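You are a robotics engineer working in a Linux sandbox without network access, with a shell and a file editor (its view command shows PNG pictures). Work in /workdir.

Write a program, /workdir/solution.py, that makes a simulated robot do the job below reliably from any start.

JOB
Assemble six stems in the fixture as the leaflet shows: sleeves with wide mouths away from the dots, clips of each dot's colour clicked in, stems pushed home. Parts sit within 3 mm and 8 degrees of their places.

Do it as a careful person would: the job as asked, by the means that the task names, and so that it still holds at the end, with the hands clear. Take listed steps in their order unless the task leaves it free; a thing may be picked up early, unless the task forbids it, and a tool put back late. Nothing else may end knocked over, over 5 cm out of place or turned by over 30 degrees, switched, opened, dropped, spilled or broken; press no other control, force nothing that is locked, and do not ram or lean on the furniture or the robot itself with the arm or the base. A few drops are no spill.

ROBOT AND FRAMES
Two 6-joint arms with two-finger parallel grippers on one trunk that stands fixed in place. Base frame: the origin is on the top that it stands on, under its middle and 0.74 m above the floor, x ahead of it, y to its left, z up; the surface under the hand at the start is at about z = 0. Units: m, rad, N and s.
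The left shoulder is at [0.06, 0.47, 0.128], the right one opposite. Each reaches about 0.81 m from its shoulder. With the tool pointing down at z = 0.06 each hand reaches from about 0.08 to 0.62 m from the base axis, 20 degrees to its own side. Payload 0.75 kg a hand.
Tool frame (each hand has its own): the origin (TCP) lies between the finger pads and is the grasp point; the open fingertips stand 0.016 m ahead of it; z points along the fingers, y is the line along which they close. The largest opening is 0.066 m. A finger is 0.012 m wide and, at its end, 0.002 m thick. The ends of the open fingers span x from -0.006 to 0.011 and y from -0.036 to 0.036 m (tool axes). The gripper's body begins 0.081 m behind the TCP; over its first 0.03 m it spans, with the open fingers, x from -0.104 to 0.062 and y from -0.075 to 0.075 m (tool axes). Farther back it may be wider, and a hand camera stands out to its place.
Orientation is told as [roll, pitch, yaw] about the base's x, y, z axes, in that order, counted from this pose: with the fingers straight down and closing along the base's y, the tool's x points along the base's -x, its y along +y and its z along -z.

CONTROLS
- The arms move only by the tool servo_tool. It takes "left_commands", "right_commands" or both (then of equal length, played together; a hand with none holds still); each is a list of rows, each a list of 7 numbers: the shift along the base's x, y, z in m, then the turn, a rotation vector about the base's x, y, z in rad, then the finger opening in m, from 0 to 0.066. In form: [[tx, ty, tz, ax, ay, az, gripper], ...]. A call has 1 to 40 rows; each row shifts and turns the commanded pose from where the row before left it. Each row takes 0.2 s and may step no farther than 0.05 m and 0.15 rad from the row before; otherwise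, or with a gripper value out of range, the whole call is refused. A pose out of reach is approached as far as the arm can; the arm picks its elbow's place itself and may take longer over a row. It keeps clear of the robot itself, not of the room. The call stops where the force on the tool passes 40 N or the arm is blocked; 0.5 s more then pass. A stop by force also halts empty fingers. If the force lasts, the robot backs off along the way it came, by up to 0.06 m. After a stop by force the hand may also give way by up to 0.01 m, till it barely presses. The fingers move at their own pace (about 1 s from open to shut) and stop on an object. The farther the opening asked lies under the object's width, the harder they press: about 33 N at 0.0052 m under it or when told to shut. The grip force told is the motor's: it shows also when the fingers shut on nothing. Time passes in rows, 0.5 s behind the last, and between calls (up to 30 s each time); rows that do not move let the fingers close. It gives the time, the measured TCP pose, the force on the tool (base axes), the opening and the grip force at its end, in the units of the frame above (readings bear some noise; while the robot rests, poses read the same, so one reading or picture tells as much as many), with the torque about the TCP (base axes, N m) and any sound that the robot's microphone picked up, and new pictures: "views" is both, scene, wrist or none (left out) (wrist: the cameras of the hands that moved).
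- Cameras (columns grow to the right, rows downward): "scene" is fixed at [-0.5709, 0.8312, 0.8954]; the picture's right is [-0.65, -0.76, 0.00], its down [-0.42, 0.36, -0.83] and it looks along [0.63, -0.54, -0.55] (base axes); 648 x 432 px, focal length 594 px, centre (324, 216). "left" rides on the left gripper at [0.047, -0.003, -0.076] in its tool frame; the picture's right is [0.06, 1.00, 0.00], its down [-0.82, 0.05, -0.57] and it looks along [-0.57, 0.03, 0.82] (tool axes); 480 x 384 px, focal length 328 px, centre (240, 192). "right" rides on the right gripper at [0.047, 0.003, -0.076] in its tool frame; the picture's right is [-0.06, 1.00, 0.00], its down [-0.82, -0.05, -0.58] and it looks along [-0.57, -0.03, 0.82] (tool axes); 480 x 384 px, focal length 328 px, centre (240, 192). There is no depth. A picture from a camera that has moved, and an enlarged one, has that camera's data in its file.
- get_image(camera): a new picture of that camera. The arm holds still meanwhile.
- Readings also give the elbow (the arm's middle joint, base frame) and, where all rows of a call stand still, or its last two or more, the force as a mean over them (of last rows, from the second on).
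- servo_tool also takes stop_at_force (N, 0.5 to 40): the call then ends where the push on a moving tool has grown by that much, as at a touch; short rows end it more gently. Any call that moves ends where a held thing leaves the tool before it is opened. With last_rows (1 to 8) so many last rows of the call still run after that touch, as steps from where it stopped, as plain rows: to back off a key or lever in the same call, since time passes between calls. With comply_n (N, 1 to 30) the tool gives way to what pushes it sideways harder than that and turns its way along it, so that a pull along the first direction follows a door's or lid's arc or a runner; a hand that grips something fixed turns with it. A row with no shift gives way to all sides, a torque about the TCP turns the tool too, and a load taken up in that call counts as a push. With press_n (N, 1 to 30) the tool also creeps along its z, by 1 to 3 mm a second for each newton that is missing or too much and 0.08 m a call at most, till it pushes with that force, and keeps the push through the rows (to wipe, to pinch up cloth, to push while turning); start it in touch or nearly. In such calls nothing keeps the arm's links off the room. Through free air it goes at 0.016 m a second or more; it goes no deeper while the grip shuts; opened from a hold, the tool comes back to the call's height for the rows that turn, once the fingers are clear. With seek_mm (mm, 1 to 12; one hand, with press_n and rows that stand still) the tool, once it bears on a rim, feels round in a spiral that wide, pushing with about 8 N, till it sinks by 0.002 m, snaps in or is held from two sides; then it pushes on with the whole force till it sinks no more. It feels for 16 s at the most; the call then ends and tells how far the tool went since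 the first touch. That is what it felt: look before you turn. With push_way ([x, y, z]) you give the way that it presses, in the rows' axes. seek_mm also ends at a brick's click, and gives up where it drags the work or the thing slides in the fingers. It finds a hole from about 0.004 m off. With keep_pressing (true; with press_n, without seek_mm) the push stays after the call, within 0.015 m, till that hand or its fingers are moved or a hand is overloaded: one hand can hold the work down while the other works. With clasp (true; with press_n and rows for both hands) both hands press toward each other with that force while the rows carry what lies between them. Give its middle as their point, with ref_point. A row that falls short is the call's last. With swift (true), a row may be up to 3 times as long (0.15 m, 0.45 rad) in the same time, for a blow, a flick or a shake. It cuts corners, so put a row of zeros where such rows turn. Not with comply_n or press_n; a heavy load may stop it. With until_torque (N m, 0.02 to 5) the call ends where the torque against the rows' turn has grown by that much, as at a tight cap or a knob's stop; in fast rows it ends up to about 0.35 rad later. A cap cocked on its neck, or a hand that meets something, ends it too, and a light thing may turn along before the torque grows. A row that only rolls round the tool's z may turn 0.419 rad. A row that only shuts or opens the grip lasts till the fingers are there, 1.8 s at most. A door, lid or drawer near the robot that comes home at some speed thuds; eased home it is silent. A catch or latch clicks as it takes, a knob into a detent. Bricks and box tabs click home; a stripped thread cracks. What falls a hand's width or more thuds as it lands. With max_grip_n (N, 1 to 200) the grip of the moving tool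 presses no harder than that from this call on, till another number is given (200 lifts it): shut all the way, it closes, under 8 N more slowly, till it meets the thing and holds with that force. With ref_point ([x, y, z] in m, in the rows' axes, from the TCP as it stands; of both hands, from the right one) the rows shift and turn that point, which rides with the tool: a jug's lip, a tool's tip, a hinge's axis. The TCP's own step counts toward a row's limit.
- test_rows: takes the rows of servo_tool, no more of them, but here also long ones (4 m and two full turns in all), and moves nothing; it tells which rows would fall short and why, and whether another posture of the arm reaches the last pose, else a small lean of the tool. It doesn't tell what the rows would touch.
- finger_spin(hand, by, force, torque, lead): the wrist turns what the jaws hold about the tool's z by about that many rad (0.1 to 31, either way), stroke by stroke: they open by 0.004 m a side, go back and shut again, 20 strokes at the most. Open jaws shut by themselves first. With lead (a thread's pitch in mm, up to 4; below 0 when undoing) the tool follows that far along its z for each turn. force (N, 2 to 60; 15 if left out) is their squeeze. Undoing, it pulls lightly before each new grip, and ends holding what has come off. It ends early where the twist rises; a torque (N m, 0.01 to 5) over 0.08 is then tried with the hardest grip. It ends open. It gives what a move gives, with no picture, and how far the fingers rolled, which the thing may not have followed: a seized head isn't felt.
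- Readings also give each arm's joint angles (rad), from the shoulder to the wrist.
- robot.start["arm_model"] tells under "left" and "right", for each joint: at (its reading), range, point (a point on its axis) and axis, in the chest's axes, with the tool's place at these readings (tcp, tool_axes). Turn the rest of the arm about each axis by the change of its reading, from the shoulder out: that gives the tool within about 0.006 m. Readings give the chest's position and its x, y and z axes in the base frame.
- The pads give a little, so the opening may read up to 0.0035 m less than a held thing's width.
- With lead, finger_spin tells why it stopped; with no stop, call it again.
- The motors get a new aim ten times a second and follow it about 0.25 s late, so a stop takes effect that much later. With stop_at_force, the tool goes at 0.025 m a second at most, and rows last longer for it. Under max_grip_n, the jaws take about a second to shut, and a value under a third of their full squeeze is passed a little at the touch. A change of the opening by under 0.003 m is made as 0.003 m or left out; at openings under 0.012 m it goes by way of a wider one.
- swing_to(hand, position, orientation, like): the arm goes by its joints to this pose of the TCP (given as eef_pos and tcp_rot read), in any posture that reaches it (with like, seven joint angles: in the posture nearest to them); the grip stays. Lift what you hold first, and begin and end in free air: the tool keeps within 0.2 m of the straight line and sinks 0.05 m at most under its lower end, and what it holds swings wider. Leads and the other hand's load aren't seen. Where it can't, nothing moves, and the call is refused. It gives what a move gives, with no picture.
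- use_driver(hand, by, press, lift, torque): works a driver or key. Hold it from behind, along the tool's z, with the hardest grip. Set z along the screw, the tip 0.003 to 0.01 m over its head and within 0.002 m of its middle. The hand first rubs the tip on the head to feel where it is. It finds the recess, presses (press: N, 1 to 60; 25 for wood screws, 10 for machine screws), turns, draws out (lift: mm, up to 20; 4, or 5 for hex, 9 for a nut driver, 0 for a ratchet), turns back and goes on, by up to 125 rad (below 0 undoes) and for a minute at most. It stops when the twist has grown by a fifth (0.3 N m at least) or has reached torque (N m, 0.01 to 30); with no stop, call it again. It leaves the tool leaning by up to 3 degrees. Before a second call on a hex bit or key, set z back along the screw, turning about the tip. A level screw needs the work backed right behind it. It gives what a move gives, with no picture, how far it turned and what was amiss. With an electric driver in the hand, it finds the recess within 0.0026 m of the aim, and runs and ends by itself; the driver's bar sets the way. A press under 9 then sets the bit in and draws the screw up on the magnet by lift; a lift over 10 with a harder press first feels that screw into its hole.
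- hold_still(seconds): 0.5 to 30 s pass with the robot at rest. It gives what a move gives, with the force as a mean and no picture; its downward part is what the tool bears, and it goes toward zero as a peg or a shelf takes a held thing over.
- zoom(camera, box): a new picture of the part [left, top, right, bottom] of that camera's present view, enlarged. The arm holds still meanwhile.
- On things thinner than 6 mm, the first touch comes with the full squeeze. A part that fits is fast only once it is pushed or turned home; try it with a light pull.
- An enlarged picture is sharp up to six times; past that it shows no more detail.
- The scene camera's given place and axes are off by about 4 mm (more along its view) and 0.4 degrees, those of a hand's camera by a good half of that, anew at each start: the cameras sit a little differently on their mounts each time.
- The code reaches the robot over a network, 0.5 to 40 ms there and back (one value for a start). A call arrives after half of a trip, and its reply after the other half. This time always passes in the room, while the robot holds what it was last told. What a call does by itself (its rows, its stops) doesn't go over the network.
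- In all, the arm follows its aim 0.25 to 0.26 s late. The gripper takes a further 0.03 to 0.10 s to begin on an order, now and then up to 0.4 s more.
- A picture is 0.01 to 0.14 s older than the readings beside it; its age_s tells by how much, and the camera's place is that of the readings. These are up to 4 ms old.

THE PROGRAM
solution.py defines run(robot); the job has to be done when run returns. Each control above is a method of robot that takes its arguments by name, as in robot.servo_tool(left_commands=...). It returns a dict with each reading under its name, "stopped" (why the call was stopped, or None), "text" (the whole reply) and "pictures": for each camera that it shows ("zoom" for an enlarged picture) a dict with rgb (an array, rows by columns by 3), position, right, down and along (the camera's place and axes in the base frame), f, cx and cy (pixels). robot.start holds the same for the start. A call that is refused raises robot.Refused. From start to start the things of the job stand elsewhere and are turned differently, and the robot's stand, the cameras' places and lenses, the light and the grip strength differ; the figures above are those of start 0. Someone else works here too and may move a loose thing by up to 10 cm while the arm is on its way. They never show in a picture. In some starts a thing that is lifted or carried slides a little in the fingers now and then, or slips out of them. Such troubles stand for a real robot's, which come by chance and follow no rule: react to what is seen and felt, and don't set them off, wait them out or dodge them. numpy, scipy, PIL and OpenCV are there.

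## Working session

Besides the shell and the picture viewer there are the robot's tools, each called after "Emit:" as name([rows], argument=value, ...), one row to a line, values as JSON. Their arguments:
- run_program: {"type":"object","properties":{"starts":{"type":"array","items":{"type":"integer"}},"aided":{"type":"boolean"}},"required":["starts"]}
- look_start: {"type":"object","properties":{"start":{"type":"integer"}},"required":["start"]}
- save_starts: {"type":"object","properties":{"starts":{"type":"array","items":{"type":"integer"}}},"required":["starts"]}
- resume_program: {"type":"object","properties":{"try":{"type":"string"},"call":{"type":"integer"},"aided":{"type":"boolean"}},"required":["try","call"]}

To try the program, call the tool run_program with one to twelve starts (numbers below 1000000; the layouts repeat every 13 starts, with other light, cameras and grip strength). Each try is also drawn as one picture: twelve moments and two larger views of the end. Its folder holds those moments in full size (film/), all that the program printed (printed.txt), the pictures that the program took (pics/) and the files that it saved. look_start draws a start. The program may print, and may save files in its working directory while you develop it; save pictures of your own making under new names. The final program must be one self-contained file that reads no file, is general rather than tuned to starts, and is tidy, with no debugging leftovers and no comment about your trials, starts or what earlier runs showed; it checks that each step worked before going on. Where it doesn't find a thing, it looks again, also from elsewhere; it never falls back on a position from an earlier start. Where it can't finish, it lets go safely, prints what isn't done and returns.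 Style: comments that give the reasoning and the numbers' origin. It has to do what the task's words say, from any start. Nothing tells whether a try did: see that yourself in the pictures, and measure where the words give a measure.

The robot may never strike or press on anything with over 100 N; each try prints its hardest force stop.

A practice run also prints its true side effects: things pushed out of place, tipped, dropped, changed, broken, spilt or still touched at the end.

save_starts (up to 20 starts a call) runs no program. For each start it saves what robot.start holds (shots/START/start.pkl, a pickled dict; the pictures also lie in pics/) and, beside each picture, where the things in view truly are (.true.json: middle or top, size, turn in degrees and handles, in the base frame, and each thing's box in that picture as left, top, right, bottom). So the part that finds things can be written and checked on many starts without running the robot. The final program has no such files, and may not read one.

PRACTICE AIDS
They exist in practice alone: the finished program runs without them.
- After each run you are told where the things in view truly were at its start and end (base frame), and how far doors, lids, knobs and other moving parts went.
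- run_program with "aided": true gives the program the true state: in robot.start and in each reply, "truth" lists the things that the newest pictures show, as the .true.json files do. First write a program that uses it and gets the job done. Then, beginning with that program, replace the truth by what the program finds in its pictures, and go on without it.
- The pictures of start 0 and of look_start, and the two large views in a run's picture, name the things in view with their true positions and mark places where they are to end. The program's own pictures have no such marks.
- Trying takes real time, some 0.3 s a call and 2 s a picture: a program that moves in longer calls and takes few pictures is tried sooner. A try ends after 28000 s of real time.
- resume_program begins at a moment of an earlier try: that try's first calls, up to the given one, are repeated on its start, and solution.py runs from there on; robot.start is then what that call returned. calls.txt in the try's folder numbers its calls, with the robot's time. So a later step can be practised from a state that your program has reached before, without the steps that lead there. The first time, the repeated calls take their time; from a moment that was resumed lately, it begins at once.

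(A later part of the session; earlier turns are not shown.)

```bash
cd /workdir; head -10 runs/009_start7/printed.txt
```

```text
plain  -1.5,-2.8,-7.1|  0.3, 0.3, 0.3|  0.4, 0.4, 0.7|  0.9, 0.2, 1.3|  1.1, 0.6, 1.4|  0.3, 0.7, 1.5| -1.3, 0.0, 1.5| [-0.1  0.2  0.1]
plain  -0.6, 2.5,-0.1| -0.1, 2.2,-0.3| -0.1, 0.5,-2.7| -0.3,-0.5,-3.1|  0.8,-0.5,-1.9| -0.0, 0.3, 0.8| -0.5,-1.7, 0.4| [-0.2  0.2 -0.2]
plain   1.1,-3.9,-11.5|  0.4,-0.0, 0.9|  0.9, 3.8, 4.1| -0.3, 0.3, 0.7| -1.3,-1.5, 0.6| -1.4,-1.6, 0.6|  0.1, 0.6, 3.3| [ 0.3 -0.3  0.1]
plain  -0.3,-0.5,11.4| -0.4, 0.2, 0.8|  0.0, 1.0,-0.2|  0.6, 1.7,-0.4| -1.1,-0.4,-7.4| -0.5, 0.1,-5.6| -2.4,-2.2,-3.8| [-0.7  0.6 -0. ]
plain   2.2, 0.3,-0.6|  0.6, 1.3,-0.6| -1.5,-0.8, 0.5|  0.1, 2.7, 0.3| -0.2,-0.2,-1.2| -0.9,-0.3,-1.4| -0.2, 2.2,-1.1| [ 0.3  0.  -0. ]
plain   0.7,-2.9, 3.5| -0.3,-0.5, 4.4|  0.2, 1.3, 3.9| -0.1, 2.0, 1.9| -1.6,-0.2,-0.9|  0.3, 0.9,-1.9| -1.5,-0.3,-0.6| [-0.3  0.3  0.1]
plain   1.7, 1.1,-2.3|  2.0, 2.2,-2.0|  1.0, 0.1,-3.5| -0.2, 0.1,-1.6| -1.0,-0.2, 0.4| -1.7,-1.9, 2.3| -0.6, 0.3, 4.7| [ 0.3 -0.1  0.2]
comp  -0.1,-2.5,-3.9|  1.0, 0.9, 0.2|  0.2, 0.7, 2.0|  1.0, 0.9, 1.3| -0.7,-1.1,-0.9|  0.9, 1.2,-1.1| -1.4, 0.2,-1.1| [-0.1  0.4 -0.1]
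comp  -1.8, 1.3,-2.1| -0.1, 0.1, 0.9| -0.1, 1.8,-0.7| -0.5,-0.3,-1.0|  0.1,-2.0, 0.1|  0.4,-0.3, 0.8|  0.4, 1.2, 1.1| [ 0.2 -0.1 -0.2]
comp   1.1,-0.5,-3.4|  1.3, 0.3, 1.6|  0.5,-0.6, 0.1|  0.1,-2.4,-1.8|  0.4,-0.2, 0.0| -0.5, 1.1, 0.0| -0.7, 0.8,-0.3| [0.  0.  0.1]
```

```bash
cd /workdir; ls; ls dev tmp runs; cat dev/p1_geom.py; cat tmp/lib0.py; cat dev/kin0.py
```

```text
dev
pics
runs
shots
solution.py
start0
tmp
dev:
err0.py
err1.py
fing0.py
fingfit.py
fixfit.py
fk0.py
kin0.py
p1_geom.py
shapefit.py
vis0.py

runs:
002_start7
003_start7
004_start7
005_start7
006_start7
007_start7
008_start7
009_start7

tmp:
a.png
b.png
dots0.py
err.pkl
fix.pkl
grid.py
lay.py
leaf.png
leafa0.png
leafa1.png
leafa2.png
leafa3.png
leafa4.png
leafa5.png
leafb.png
leafb0.png
leafb1.png
leafb2.png
leafb3.png
lib0.py
m0.png
m12.png
m6.png
mont.py
o_fl0.png
o_fl1.png
o_fl2.png
o_fl3.png
o_fl4.png
o_fl5.png
o_fl6.png
o_fr0.png
o_fr1.png
o_fr2.png
o_fr3.png
o_fr4.png
o_fr5.png
o_fr6.png
import cv2
import numpy as np
from scipy.spatial.transform import Rotation

# ----------------------------------------------------------------------------- poses
# Lengths are in mm throughout; only the calls to the robot use metres. A pose is a
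# 4 x 4 matrix, a twist is [shift in mm, rotation vector in rad].

DEG = np.pi / 180
DOWN = np.diag([-1.0, 1.0, -1.0])       # the tool's axes at roll = pitch = yaw = 0


def pose(R=None, p=(0, 0, 0)):
    T = np.eye(4)
    T[:3, 3] = p
    if R is not None:
        T[:3, :3] = R
    return T


def shift(x=0.0, y=0.0, z=0.0):
    return pose(None, (x, y, z))


def turn(x=0.0, y=0.0, z=0.0):
    return pose(cv2.Rodrigues(np.array([x, y, z], float))[0])


def inv(T):
    return pose(T[:3, :3].T, -T[:3, :3].T @ T[:3, 3])


def apply(T, points):
    return np.asarray(points, float) @ T[:3, :3].T + T[:3, 3]


def rotvec(T):
    return Rotation.from_matrix(T[:3, :3]).as_rotvec()


def twist(T):
    return np.r_[T[:3, 3], rotvec(T)]


def untwist(d):
    return shift(*d[:3]) @ turn(*d[3:])


def gap(A, B):
    """The twist in the base's axes that takes pose A to pose B."""
    return np.r_[B[:3, 3] - A[:3, 3], rotvec(B @ inv(A))]


def nudge(T, d):
    """Pose T moved by a twist in the base's axes."""
    return pose(turn(*d[3:])[:3, :3] @ T[:3, :3], T[:3, 3] + d[:3])


def heading(T):
    return np.arctan2(T[1, 0], T[0, 0])


def level(T, z=None):
    """Pose T laid flat, optionally at height z."""
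    return shift(T[0, 3], T[1, 3], T[2, 3] if z is None else z) @ turn(z=heading(T))


def spread(x, y, z, roll, pitch, yaw):
    """Standard deviations of a pose along and about its own axes, from mm and degrees."""
    return np.array([x, y, z, roll * DEG, pitch * DEG, yaw * DEG])


def norm(v):
    return float(np.linalg.norm(v))


def axes_pose(axes, p):
    U, _, V = np.linalg.svd(np.array(axes, float).T)    # the readings are rounded
    return pose(U @ V, p)


# ----------------------------------------------------------------------------- shapes

class Shape:
    """A rigid thing as the edges that show in a picture and the solids that hide them."""

    def __init__(self):
        self.marks = np.zeros((0, 6))       # points on sharp edges, with their tangents
        self.boxes = np.zeros((0, 2, 3))
        self.tubes = []                     # round bodies about x: x0, r0, x1, r1, points

    def line(self, a, b, count):
        a, b = np.array(a, float), np.array(b, float)
        points = a + np.outer((np.arange(count) + 0.5) / count, b - a)
        self._add(points, np.tile((b - a) / norm(b - a), (count, 1)))

    def chain(self, corners, counts):
        for i, count in enumerate(counts):
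            self.line(corners[i], corners[(i + 1) % len(corners)], count)

    def arc(self, centre, u, v, radius, count, start=-180, end=180):
        a = (start + (end - start) * (np.arange(count)[:, None] + 0.5) / count) * DEG
        self._add(centre + radius * (np.cos(a) * u + np.sin(a) * v), np.cos(a) * v - np.sin(a) * u)

    def ring(self, x, radius, count, half=180):
        """A circle about x, or the part of it within `half` degrees of the top."""
        self.arc(np.array([x, 0, 0]), np.array([0, 0, 1]), np.array([0, 1, 0]), radius, count, -half, half)

    def box(self, a, b):
        self.boxes = np.vstack([self.boxes, [[np.minimum(a, b), np.maximum(a, b)]]])

    def tube(self, x0, r0, x1, r1, count):
        self.tubes.append((x0, r0, x1, r1, count))

    def _add(self, points, tangents):
        self.marks = np.vstack([self.marks, np.hstack([points, tangents])])

    def all_edges(self, eye):
        """The sharp edges and the outlines of the round bodies as seen from the eye."""
        rows = [self.marks]
        for x0, r0, x1, r1, count in self.tubes:
            slope = (r1 - r0) / (x1 - x0)
            cosine = (r0 + slope * (eye[0] - x0)) / np.hypot(eye[1], eye[2])
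            t = (np.arange(count)[:, None] + 0.5) / max(count, 1)
            for side in (-1, 1):
                a = np.arctan2(eye[2], eye[1]) + side * np.arccos(np.clip(cosine, -1, 1))
                along = np.array([1, slope * np.cos(a), slope * np.sin(a)])
                first = np.array([x0, r0 * np.cos(a), r0 * np.sin(a)])
                rows.append(np.hstack([first + t * (x1 - x0) * along, np.tile(along / norm(along), (count, 1))]))
        return np.vstack(rows)

    def edges(self, eye):
        rows = self.all_edges(eye)
        return rows[~self.hides(rows[:, :3], eye)]

    def hides(self, points, eye, margin=-0.3):
        """Which points a solid hides from the eye. Solids are grown by the margin: shrunk a
        little so as not to hide their own edges, grown to keep clear of another thing's."""
        way = eye - points
        way[np.abs(way) < 1e-6] = 1e-6
        hidden = np.zeros(len(points), bool)
        if len(self.boxes):
            a = (self.boxes[:, 0] - margin - points[:, None]) / way[:, None]
            b = (self.boxes[:, 1] + margin - points[:, None]) / way[:, None]
            near, far = np.minimum(a, b).max(2), np.maximum(a, b).min(2)
            hidden = ((far > near) & (far > 0)).any(1)
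        for x0, r0, x1, r1, _ in self.tubes:
            a = (min(x0, x1) - margin - points[:, 0]) / way[:, 0]
            b = (max(x0, x1) + margin - points[:, 0]) / way[:, 0]
            near, far = np.maximum(np.minimum(a, b), 0), np.maximum(a, b)
            closest = -(points[:, 1:] * way[:, 1:]).sum(1) / (way[:, 1:] ** 2).sum(1)
            across = points[:, 1:] + np.clip(closest, near, far)[:, None] * way[:, 1:]
            hidden |= (far > near) & (np.hypot(*across.T) < min(r0, r1) + margin)
        return hidden

import numpy as np, pickle, time
from PIL import Image
from scipy.spatial.transform import Rotation as Rot
R0=np.diag([-1.,1.,-1.])
def rpy(r,p,y): return Rot.from_euler('xyz',[r,p,y]).as_matrix()@R0
class B:
    def __init__(s,robot):
        s.r=robot; s.last=dict(robot.start); s.log=[]; s.n=0
        s.g={h:robot.start[h+'_gripper_width'] for h in('left','right')}
    def pose(s,h): return np.array(s.last[h+'_eef_pos']), rpy(*s.last[h+'_tcp_rot'])
    def call(s,**k):
        k.setdefault('views','none')
        r=s.r.servo_tool(**k); s.last.update(r)
        return r
    def rel(s,h,d,rv=(0,0,0),g=None,step=0.04,astep=0.12,hold=0,**k):
        if g is not None: s.g[h]=g
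        d=np.array(d,float); rv=np.array(rv,float)
        n=max(1,int(np.ceil(max(np.linalg.norm(d)/step,np.linalg.norm(rv)/astep))))
        rows=[[*map(float,d/n),*map(float,rv/n),min(s.g[h],0.066)]]*n+[[0,0,0,0,0,0,min(s.g[h],0.066)]]*hold
        for i in range(0,len(rows),40):
            r=s.call(**{h+'_commands':rows[i:i+40]},**k)
            if r['stopped']: print('STOP',r['stopped']); break
        return r
    def go(s,h,p,R,**k):
        p0,Ra=s.pose(h)
        r=s.rel(h,np.array(p)-p0,Rot.from_matrix(R@Ra.T).as_rotvec(),**k)
        p1,Rb=s.pose(h)
        if 0: print(h,'go',np.round(p,4),'err mm',np.round((p1-p)*1000,1),'deg',np.round(np.degrees(Rot.from_matrix(Rb@R.T).as_rotvec()),2),'F',s.last[h+'_force'],'t',s.last['clock'])
        return r
    def snap(s,cam,name,box=None):
        r=s.r.get_image(camera=cam) if box is None else s.r.zoom(camera=cam,box=box)
        p=list(r['pictures'].values())[0]
        Image.fromarray(p['rgb']).save(name+'.png')
        d=dict(p); d['state']={k:v for k,v in s.last.items() if k not in('pictures','text')}; d['truth']=r.get('truth')
        pickle.dump(d,open(name+'.pkl','wb'))
        return p
    def look(s,h,target,dist,yaw,elev):
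        # camera at dist from target, looking along heading yaw, elev below the horizon
        R=rpy(0,0,yaw)@Rot.from_rotvec([0,1,0]).as_matrix()*0
        pitch=np.radians(elev-55.2)
        R=rpy(0,pitch,yaw)
        al=R@np.array([-0.57,0,0.82]); al/=np.linalg.norm(al)
        p=np.array(target)-al*dist-R@np.array([0.047,0,-0.076])
        s.go(h,p,R); 
        return p
class Kin:
    def __init__(s,start,h):
        m=start['arm_model'][h]; J=[0,1,3,4,5,6]; ch=np.array(start['chest position'])
        s.a=[np.array(m['axis'][j])/norm(m['axis'][j]) for j in J]; s.o=[(np.array(m['point'][j])+ch)*1000 for j in J]
        s.q0=np.array(m['at'])[J]; s.T0=axes_pose(m['tool_axes'],(np.array(m['tcp'])+ch)*1000); s.J=J
    def fk(s,q):
        T=np.eye(4);A=[];O=[]
        for a,o,d in zip(s.a,s.o,q-s.q0):
            A.append(T[:3,:3]@a);O.append(apply(T,o)); T=T@shift(*o)@turn(*(a*d))@shift(*-o)
        T=T@s.T0; A=np.array(A)
        return T,np.vstack([np.cross(A,T[:3,3]-O).T,A.T])
    def ik(s,T,q):
        for i in range(8):
            T1,J=s.fk(q); q=q+np.linalg.solve(J,gap(T1,T))
        return q
```

```bash
cd /workdir; cat dev/vis0.py dev/fixfit.py dev/shapefit.py
```

```text
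import numpy as np, cv2, pickle
from scipy.spatial.transform import Rotation as Rot
def pose(R=None,p=(0,0,0)):
    T=np.eye(4); T[:3,3]=p
    if R is not None: T[:3,:3]=R
    return T
def inv(T): return pose(T[:3,:3].T,-T[:3,:3].T@T[:3,3])
def turn(v): return Rot.from_rotvec(v).as_matrix()
def rotvec(R): return Rot.from_matrix(R).as_rotvec()
def ap(T,P): return np.asarray(P)@T[:3,:3].T+T[:3,3]
def step(d): return pose(turn(d[3:]),d[:3])
def rpy(r,p,y): return Rot.from_euler('xyz',[r,p,y]).as_matrix()@np.diag([-1.,1,-1])
class Pic:
    def __init__(s,d):
        s.d=d; s.rgb=d['rgb']; s.f=d['f']; s.c=np.array([d['cx'],d['cy']])-0.5
        U,_,V=np.linalg.svd(np.array([d['right'],d['down'],d['along']]).T)
        s.T=pose(U@V,np.array(d['position'])*1000)
        s.h,s.w=s.rgb.shape[:2]
        s.im=cv2.GaussianBlur(np.log(s.rgb.astype(np.float32)+20),(0,0),0.7)
    def px(s,Q): return Q[...,:2]/np.maximum(Q[...,2:],1)*s.f+s.c
def load(f): return Pic(pickle.load(open(f,'rb')))
def hidden_boxes(P,eye,boxes,eps=0.3):
    d=eye-P; d=d/np.linalg.norm(d,axis=1,keepdims=True); d[np.abs(d)<1e-9]=1e-9
    a=(boxes[None,:,0]+eps-P[:,None])/d[:,None]; b=(boxes[None,:,1]-eps-P[:,None])/d[:,None]
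    t0=np.minimum(a,b).max(2); t1=np.maximum(a,b).min(2)
    return ((t1>t0)&(t1>0)).any(1)
def line(a,b,gap,n=None):
    a=np.array(a,float); b=np.array(b,float); L=np.linalg.norm(b-a); n=n or max(1,int(L/gap))
    t=(np.arange(n)+.5)/n
    return np.hstack([a+t[:,None]*(b-a),np.tile((b-a)/L,(n,1))])
def profiles(pic,uv,nrm,S):
    tan=np.stack([-nrm[:,1],nrm[:,0]],1)
    k=np.arange(-S-1,S+1.01,0.5); acc=0
    for t in(-1.5,0,1.5):
        q=(uv[:,None]+nrm[:,None]*k[None,:,None]+t*tan[:,None]).astype(np.float32)
        acc=acc+cv2.remap(pic.im,q[...,0],q[...,1],cv2.INTER_LINEAR,borderMode=cv2.BORDER_REPLICATE)
    acc/=3
    g=(acc[:,4:]-acc[:,:-4])/2
    return np.sqrt((g**2).mean(2)),k[2:-2]
def measure(pic,T,E,S,sig):
    Q=ap(T,E[:,:3]); uv=pic.px(Q); d=pic.px(ap(T,E[:,:3]+0.1*E[:,3:6]))-uv
    d/=np.linalg.norm(d,axis=1,keepdims=True)+1e-12; n=np.stack([d[:,1],-d[:,0]],1)
    ok=(Q[:,2]>10)&(uv>3).all(1)&(uv[:,0]<pic.w-4)&(uv[:,1]<pic.h-4)
    if hasattr(pic,'mask'):
        i=np.clip(uv.round().astype(int),0,[pic.w-1,pic.h-1]); ok&=~pic.mask[i[:,1],i[:,0]]
    r,k=profiles(pic,uv,n,S)
    pk=np.zeros_like(r); pk[:,1:-1]=np.where((r[:,1:-1]>=r[:,:-2])&(r[:,1:-1]>r[:,2:]),r[:,1:-1],0)
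    sc=pk**2/(pk**2+0.04**2)*np.exp(-.5*(k/sig)**2)
    j=sc.argmax(1).clip(1,len(k)-2); i=np.arange(len(j))
    a,b,c=r[i,j-1],r[i,j],r[i,j+1]
    off=k[j]+0.25*(a-c)/np.minimum(a-2*b+c,-1e-9)
    w=sc[i,j]*ok*(b>0.012)
    return uv+n*np.where(w>0,off,0)[:,None],n,w,ok
def draw(pic,T,E,sc=2,col=(255,255,0),im=None):
    if im is None: im=cv2.resize(cv2.convertScaleAbs(pic.rgb,alpha=1.3),None,fx=sc,fy=sc,interpolation=cv2.INTER_CUBIC)
    for u in pic.px(ap(T,E[:,:3])):
        u=(u+.5)*sc-.5
        if 0<=u[0]<im.shape[1]-1 and 0<=u[1]<im.shape[0]-1: im[int(round(u[1])):int(round(u[1]))+2,int(round(u[0])):int(round(u[0]))+2]=col
    return im
import sys; sys.path.insert(0,'dev')
from vis0 import *
from scipy.optimize import least_squares
names=['zp','zb','zt','px','py0','py1','bw','L','xo','xi','xe','yi','ye','dy','dr']
p0=np.array([10,26,42,150,-98,68,7.5,56,18.5,14.5,10.5,40,52,-72,7.])
def model(p):
    zp,zb,zt,px,py0,py1,bw,L,xo,xi,xe,yi,ye,dy,dr=p
    E=[];B=[[(-px,py0,0),(px,py1,zp)]]
    c=[(-px,py0,zp),(px,py0,zp),(px,py1,zp),(-px,py1,zp)]
    for i in range(4): E.append(line(c[i],c[(i+1)%4],0,50))
    for k in range(6):
        x=48*(k-2.5)
        B.append([(x-bw,-L,zp),(x+bw,L,zb)])
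        a=np.arange(16)*np.pi/8
        E.append(np.stack([x+dr*np.cos(a),dy+dr*np.sin(a),zp+0*a,-np.sin(a),np.cos(a),0*a],1))
        for sx in(-1,1):
            E.append(line((x+sx*bw,-yi,zb),(x+sx*bw,yi,zb),0,16))
            for sy in(-1,1):
                f=lambda a,b,z:(x+sx*a,sy*b,z)
                for lo,hi in[(f(0,yi,zp),f(xo,L,zb)),(f(xi,yi,zb-1),f(xo,L,zt)),(f(xe,ye,zb-1),f(xo,L,zt))]:
                    B.append([np.minimum(lo,hi),np.maximum(lo,hi)])
                c=[f(xo,L,zt),f(xe,L,zt),f(xe,ye,zt),f(xi,ye,zt),f(xi,yi,zt),f(xo,yi,zt)]
                for i,n in enumerate([3,1,1,4,1,6]): E.append(line(c[i],c[(i+1)%6],0,n))
                E+= [line(f(xo,L,zp),f(xo,L,zt),0,6),line(f(xo,yi,zp),f(xo,yi,zt),0,6),line(f(0,L,zp),f(xo,L,zp),0,4),line(f(0,L,zb),f(xe,L,zb),0,3),line(f(xe,L,zb),f(xe,L,zt),0,3),line(f(bw,yi,zb),f(xi,yi,zb),0,2),line(f(bw,yi,zp),f(xo,yi,zp),0,2)]
    return np.vstack(E),np.array(B,float)
def omaps(pic,blur):
    gx=cv2.Sobel(pic.im,-1,1,0)/8; gy=cv2.Sobel(pic.im,-1,0,1)/8
    M=[]
    for a in np.arange(8)*np.pi/8:
        r=np.sqrt(((gx*np.cos(a)+gy*np.sin(a))**2).mean(2)); o=np.sqrt(((-gx*np.sin(a)+gy*np.cos(a))**2).mean(2))
        r=np.maximum(r-o,0); r=r*r/(r*r+0.03**2); r[pic.mask]=0
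        M.append(cv2.GaussianBlur(r,(0,0),blur))
    return np.array(M)
def search(pic,T,E,B,R=45):
    M=np.pad(omaps(pic,1.2),((0,0),(2*R,2*R),(2*R,2*R)))
    best=(0,)
    vis=~hidden_boxes(E[:,:3],inv(T)[:3,3],B); E=E[vis][::2]
    for a in np.radians(np.arange(-6,6.1,1)):
      for dz in(-10,-5,0,5,10):
        T1=pose(turn([0,0,a]),[0,0,dz])@T
        uv=pic.px(ap(T1,E[:,:3])); d=pic.px(ap(T1,E[:,:3]+.1*E[:,3:]))-uv
        o=np.round((np.arctan2(d[:,1],d[:,0])+np.pi/2)/(np.pi/8)).astype(int)%8
        acc=np.zeros((2*R+1,2*R+1),np.float32)
        for (u,v),k in zip(uv.round().astype(int),o):
            if -R<=u<pic.w+R and -R<=v<pic.h+R: acc+=M[k,v+R:v+3*R+1,u+R:u+3*R+1]
        j=np.unravel_index(acc.argmax(),acc.shape)
        if acc[j]>best[0]: best=(acc[j],pose(turn([-(j[0]-R)/pic.f,(j[1]-R)/pic.f,0]))@T1)
    return best[1]
def fitpose(pics,T,E,B,sigs):
    for sig in sigs:
        Ev=E[~hidden_boxes(E[:,:3],inv(T)[:3,3],B)]
        ms=[measure(p,T,Ev,int(np.ceil(2.5*sig*p.f/328)),sig*p.f/328) for p in pics]
        def res(d): return np.concatenate([(((p.px(ap(T@step(d),Ev[:,:3]))-m[0])*m[1]).sum(1)*np.sqrt(m[2]))[m[2]>0] for p,m in zip(pics,ms)])
        T=T@step(least_squares(res,np.zeros(6),loss='cauchy',f_scale=sig*.7,x_scale=[1,1,1,.01,.01,.01],max_nfev=10).x)
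    return T
def fmask(p): 
    p.mask=cv2.dilate(cv2.morphologyEx((cv2.GaussianBlur(p.rgb.max(2),(0,0),1)<50).astype(np.uint8),cv2.MORPH_OPEN,np.ones((5,5))),np.ones((7,7)))>0
if __name__=='__main__':
    d='runs/005_start7/'
    keys=[f'f{s}{k}' for s in 'rl' for k in range(7)]
    P={k:[load(d+k+z+'.pkl') for z in('','z','y')] for k in keys}
    for k in keys:
        for p in P[k]: fmask(p)
    F=pose(None,[310,4,0]); p=p0.copy(); E,B=model(p)
    Ts={}
    for k in keys:
        T=search(P[k][0],inv(P[k][0].T)@F,E,B); Ts[k]=fitpose(P[k][:1],T,E,B,[4,3,3,2,2])
    for it,sig in enumerate([3,3,2.5,2,2,1.5,1.5,1,1,.7,.7]):
        E,B=model(p); data=[]
        for i,k in enumerate(keys):
            v=~hidden_boxes(E[:,:3],inv(Ts[k])[:3,3],B)
            for q in P[k]:
                m=measure(q,Ts[k],E[v],int(np.ceil(2.5*sig*q.f/328)),sig*q.f/328); s=m[2]>0
                data.append((i,q,np.where(v)[0][s],m[0][s],m[1][s],np.sqrt(m[2][s])))
        dE=np.array([(model(p+np.eye(len(p))[j]*.01)[0]-E)[:,:3]/.01 for j in range(len(p))])
        def res(x):
            X=E[:,:3]+np.tensordot(x[:len(p)],dE,1)
            return np.concatenate([((q.px(ap(Ts[keys[i]]@step(x[len(p)+6*i:][:6]),X[ix]))-u)*n).sum(1)*w for i,q,ix,u,n,w in data])
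        r=least_squares(res,np.zeros(len(p)+6*len(keys)),loss='cauchy',f_scale=sig*.7,x_scale=[1]*len(p)+[1,1,1,.01,.01,.01]*len(keys),max_nfev=4)
        p+=r.x[:len(p)]
        for i,k in enumerate(keys): Ts[k]=Ts[k]@step(r.x[len(p)+6*i:][:6])
        print(sig,np.median(np.abs(r.fun)).round(2),dict(zip(names,p.round(2).tolist())),flush=True)
    pickle.dump((p,Ts),open('tmp/fix.pkl','wb'))
    E,B=model(p)
    for k in keys:
        q=P[k][0]; cv2.imwrite(f'tmp/o_{k}.png',draw(q,Ts[k],E[~hidden_boxes(E[:,:3],inv(Ts[k])[:3,3],B)])[...,::-1])
        W=F@inv(Ts[k]); st=q.d['state']; h='left' if k[1]=='l' else 'right'
        Tt=pose(rpy(*st[h+'_tcp_rot']),np.array(st[h+'_eef_pos'])*1000); Tw=W@inv(q.T)@Tt
        print(k,'rot err',np.degrees(rotvec(W[:3,:3]@q.T[:3,:3].T)).round(1),'tcp err',(Tw-Tt)[:3,3].round(1),st[h+'_joint angles'])
import sys; sys.path.insert(0,'dev')
from p1_geom import *
from vis0 import Pic, load, measure, draw, pickle, rpy
from scipy.optimize import least_squares
np.set_printoptions(suppress=True,linewidth=200)
def bundle(make,par,fixed,groups,Ts,sigs,psig=None,quiet=True,pw=0.3):
    """make(par,key)->Shape; groups: key->list of pics; Ts: key->object->camera"""
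    names=[n for n in par if n not in fixed]; par=dict(par); keys=list(groups); T0=dict(Ts); p0=np.array([par[n] for n in names])
    for sig in sigs:
        data=[]
        for i,k in enumerate(keys):
            for q in groups[k]:
                eye=inv(Ts[k])[:3,3]; S=make(par,q); E=S.all_edges(eye); v=~S.hides(E[:,:3],eye)
                dE=np.array([(make({**par,n:par[n]+.01},q).all_edges(eye)-E)[v,:3]/.01 for n in names]).reshape(len(names),-1,3)
                s_=sig*q.f/Ts[k][2,3]
                m=measure(q,Ts[k],E[v],int(np.ceil(2.5*s_))+1,s_); s=m[2]>0
                data.append((i,q,E[v][s,:3],dE[:,s],m[0][s],m[1][s],np.sqrt(m[2][s]),s_))
        n=len(names); pc=np.array([par[a] for a in names])
        def res(x):
            r=[]
            for i,q,X,dE,u,nr,w,s_ in data:
                e=((q.px(apply(Ts[keys[i]]@untwist(x[n+6*i:][:6]),X+np.tensordot(x[:n],dE,1)))-u)*nr).sum(1); c=max(.6*s_,.4)
                r.append(w*np.sign(e)*c*np.sqrt(np.log1p((e/c)**2)))
            r.append((pc+x[:n]-p0)*pw)
            if psig is not None: r+=[twist(inv(T0[k])@Ts[k]@untwist(x[n+6*i:][:6]))/psig for i,k in enumerate(keys)]
            return np.concatenate(r)
        r=least_squares(res,np.zeros(n+6*len(keys)),x_scale=[1]*n+[1,1,1,.01,.01,.01]*len(keys),max_nfev=8)
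        for j,a in enumerate(names): par[a]+=r.x[j]
        for i,k in enumerate(keys): Ts[k]=Ts[k]@untwist(r.x[n+6*i:][:6])
    sd=np.sqrt(np.diag(np.linalg.inv(r.jac.T@r.jac)))*.4
    print('med',np.median(np.abs(r.fun)).round(2),', '.join(f'{a}={par[a]:.2f}({sd[j]:.2f})' for j,a in enumerate(names)))
    return par
def overlay(items,out,cols=4,sc=1):
    L=[]
    for q,T,S in items:
        im=draw(q,T,S.edges(inv(T)[:3,3]),sc=sc); L.append(cv2.resize(im,(480*sc,384*sc)))
    while len(L)%cols: L.append(L[0]*0)
    cv2.imwrite(out,np.vstack([np.hstack(L[i:i+cols]) for i in range(0,len(L),cols)])[...,::-1])
```

```bash
cd /workdir; cat tmp/grid.py; ls runs/005_start7 | head -100; python3 tmp/grid.py tmp/a.png 4 1 runs/005_start7/sl{0,1,2,3,4,5}z.png runs/005_start7/sl{0,1}.png
```

```text
import sys,cv2,numpy as np,glob
# usage: grid.py out cols scale files...
out,cols,sc=sys.argv[1],int(sys.argv[2]),float(sys.argv[3])
L=[]
for f in sys.argv[4:]:
    im=cv2.imread(f); im=cv2.resize(im,(int(480*sc),int(480*sc*im.shape[0]/im.shape[1])),interpolation=cv2.INTER_CUBIC if sc*480>im.shape[1] else cv2.INTER_AREA)
    c=np.zeros((int(384*sc),int(480*sc),3),np.uint8); h=min(c.shape[0],im.shape[0]); c[:h]=im[:h]
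    cv2.putText(c,f.split('/')[-1][:-4],(4,14),0,0.5,(0,255,255),1); L.append(c)
while len(L)%cols: L.append(np.zeros_like(L[0]))
cv2.imwrite(out,np.vstack([np.hstack(L[i:i+cols]) for i in range(0,len(L),cols)]))
calls.txt
cl0.pkl
cl0.png
cl0z.pkl
cl0z.png
cl1.pkl
cl1.png
cl1z.pkl
cl1z.png
cl2.pkl
cl2.png
cl2z.pkl
cl2z.png
cl3.pkl
cl3.png
cl3z.pkl
cl3z.png
film
film.png
fl0.pkl
fl0.png
fl0y.pkl
fl0y.png
fl0z.pkl
fl0z.png
fl1.pkl
fl1.png
fl1y.pkl
fl1y.png
fl1z.pkl
fl1z.png
fl2.pkl
fl2.png
fl2y.pkl
fl2y.png
fl2z.pkl
fl2z.png
fl3.pkl
fl3.png
fl3y.pkl
fl3y.png
fl3z.pkl
fl3z.png
fl4.pkl
fl4.png
fl4y.pkl
fl4y.png
fl4z.pkl
fl4z.png
fl5.pkl
fl5.png
fl5y.pkl
fl5y.png
fl5z.pkl
fl5z.png
fl6.pkl
fl6.png
fl6y.pkl
fl6y.png
fl6z.pkl
fl6z.png
fr0.pkl
fr0.png
fr0y.pkl
fr0y.png
fr0z.pkl
fr0z.png
fr1.pkl
fr1.png
fr1y.pkl
fr1y.png
fr1z.pkl
fr1z.png
fr2.pkl
fr2.png
fr2y.pkl
fr2y.png
fr2z.pkl
fr2z.png
fr3.pkl
fr3.png
fr3y.pkl
fr3y.png
fr3z.pkl
fr3z.png
fr4.pkl
fr4.png
fr4y.pkl
fr4y.png
fr4z.pkl
fr4z.png
fr5.pkl
fr5.png
fr5y.pkl
fr5y.png
fr5z.pkl
fr5z.png
fr6.pkl
fr6.png
fr6y.pkl
```

View /workdir/tmp/a.png

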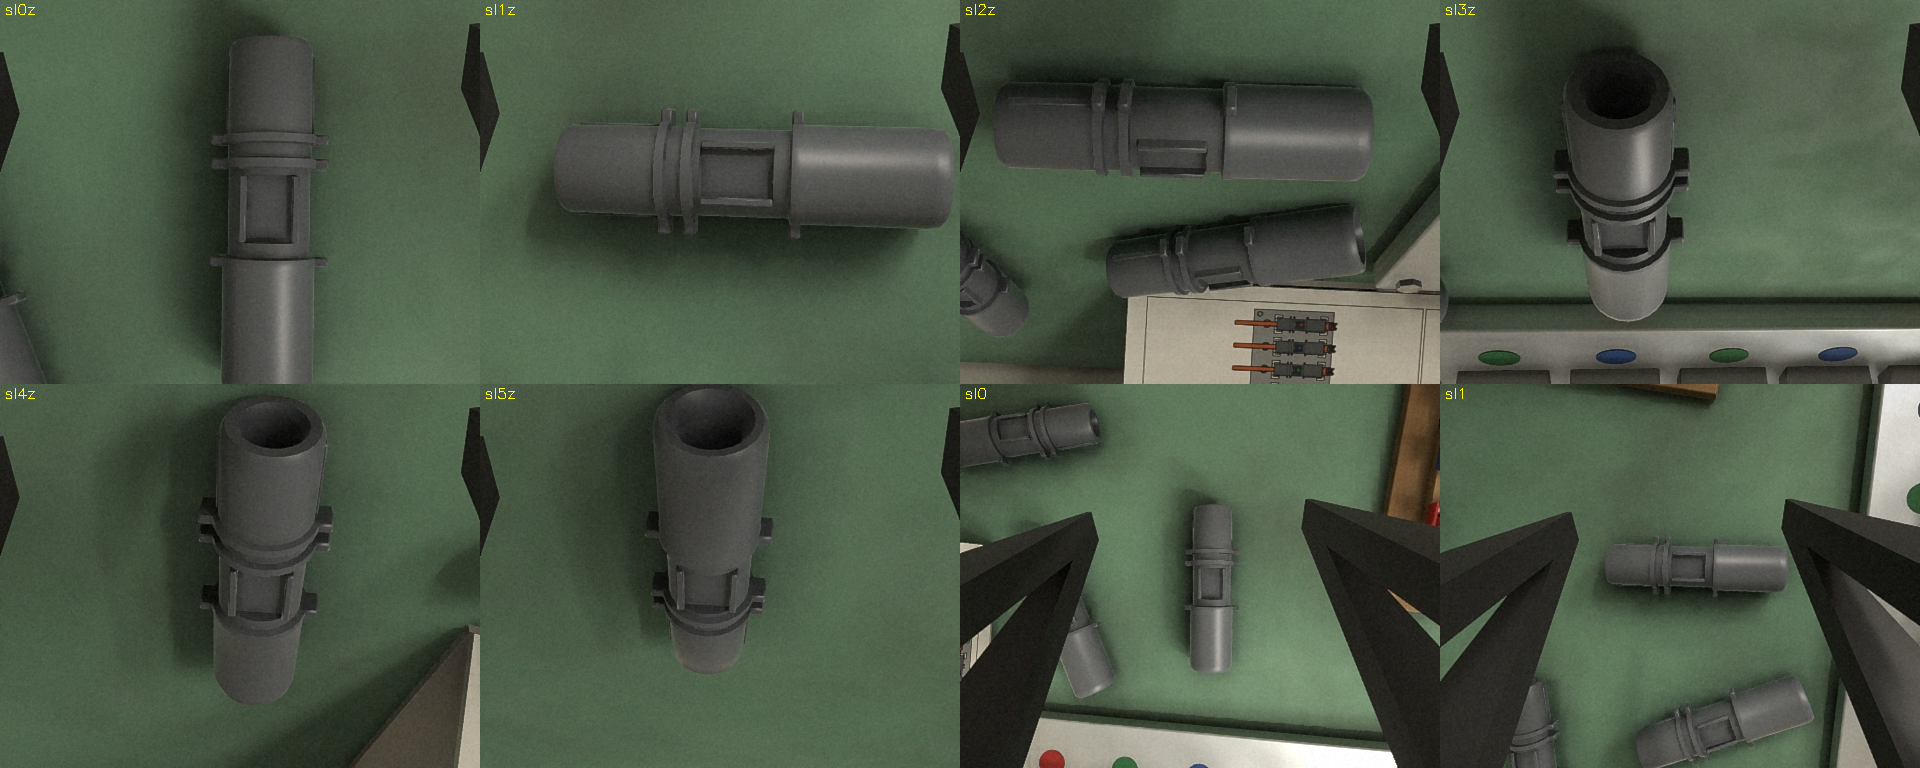

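View /workdir/start0/pics/000_scene.png

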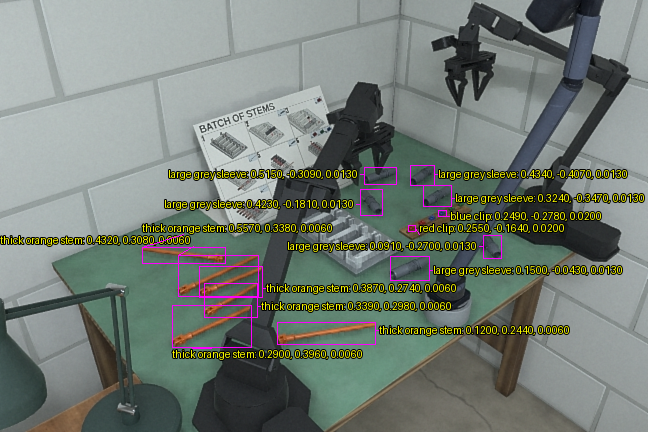

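```bash
cd /workdir; python3 tmp/grid.py tmp/a.png 4 1 runs/005_start7/st{0,1,2,3,4}z.png runs/005_start7/st{0,1,2}.png; python3 tmp/grid.py tmp/b.png 4 1 runs/005_start7/cl{0,1,2,3}z.png runs/005_start7/cl{0,1,2,3}.png
```

```text
(no output)
```

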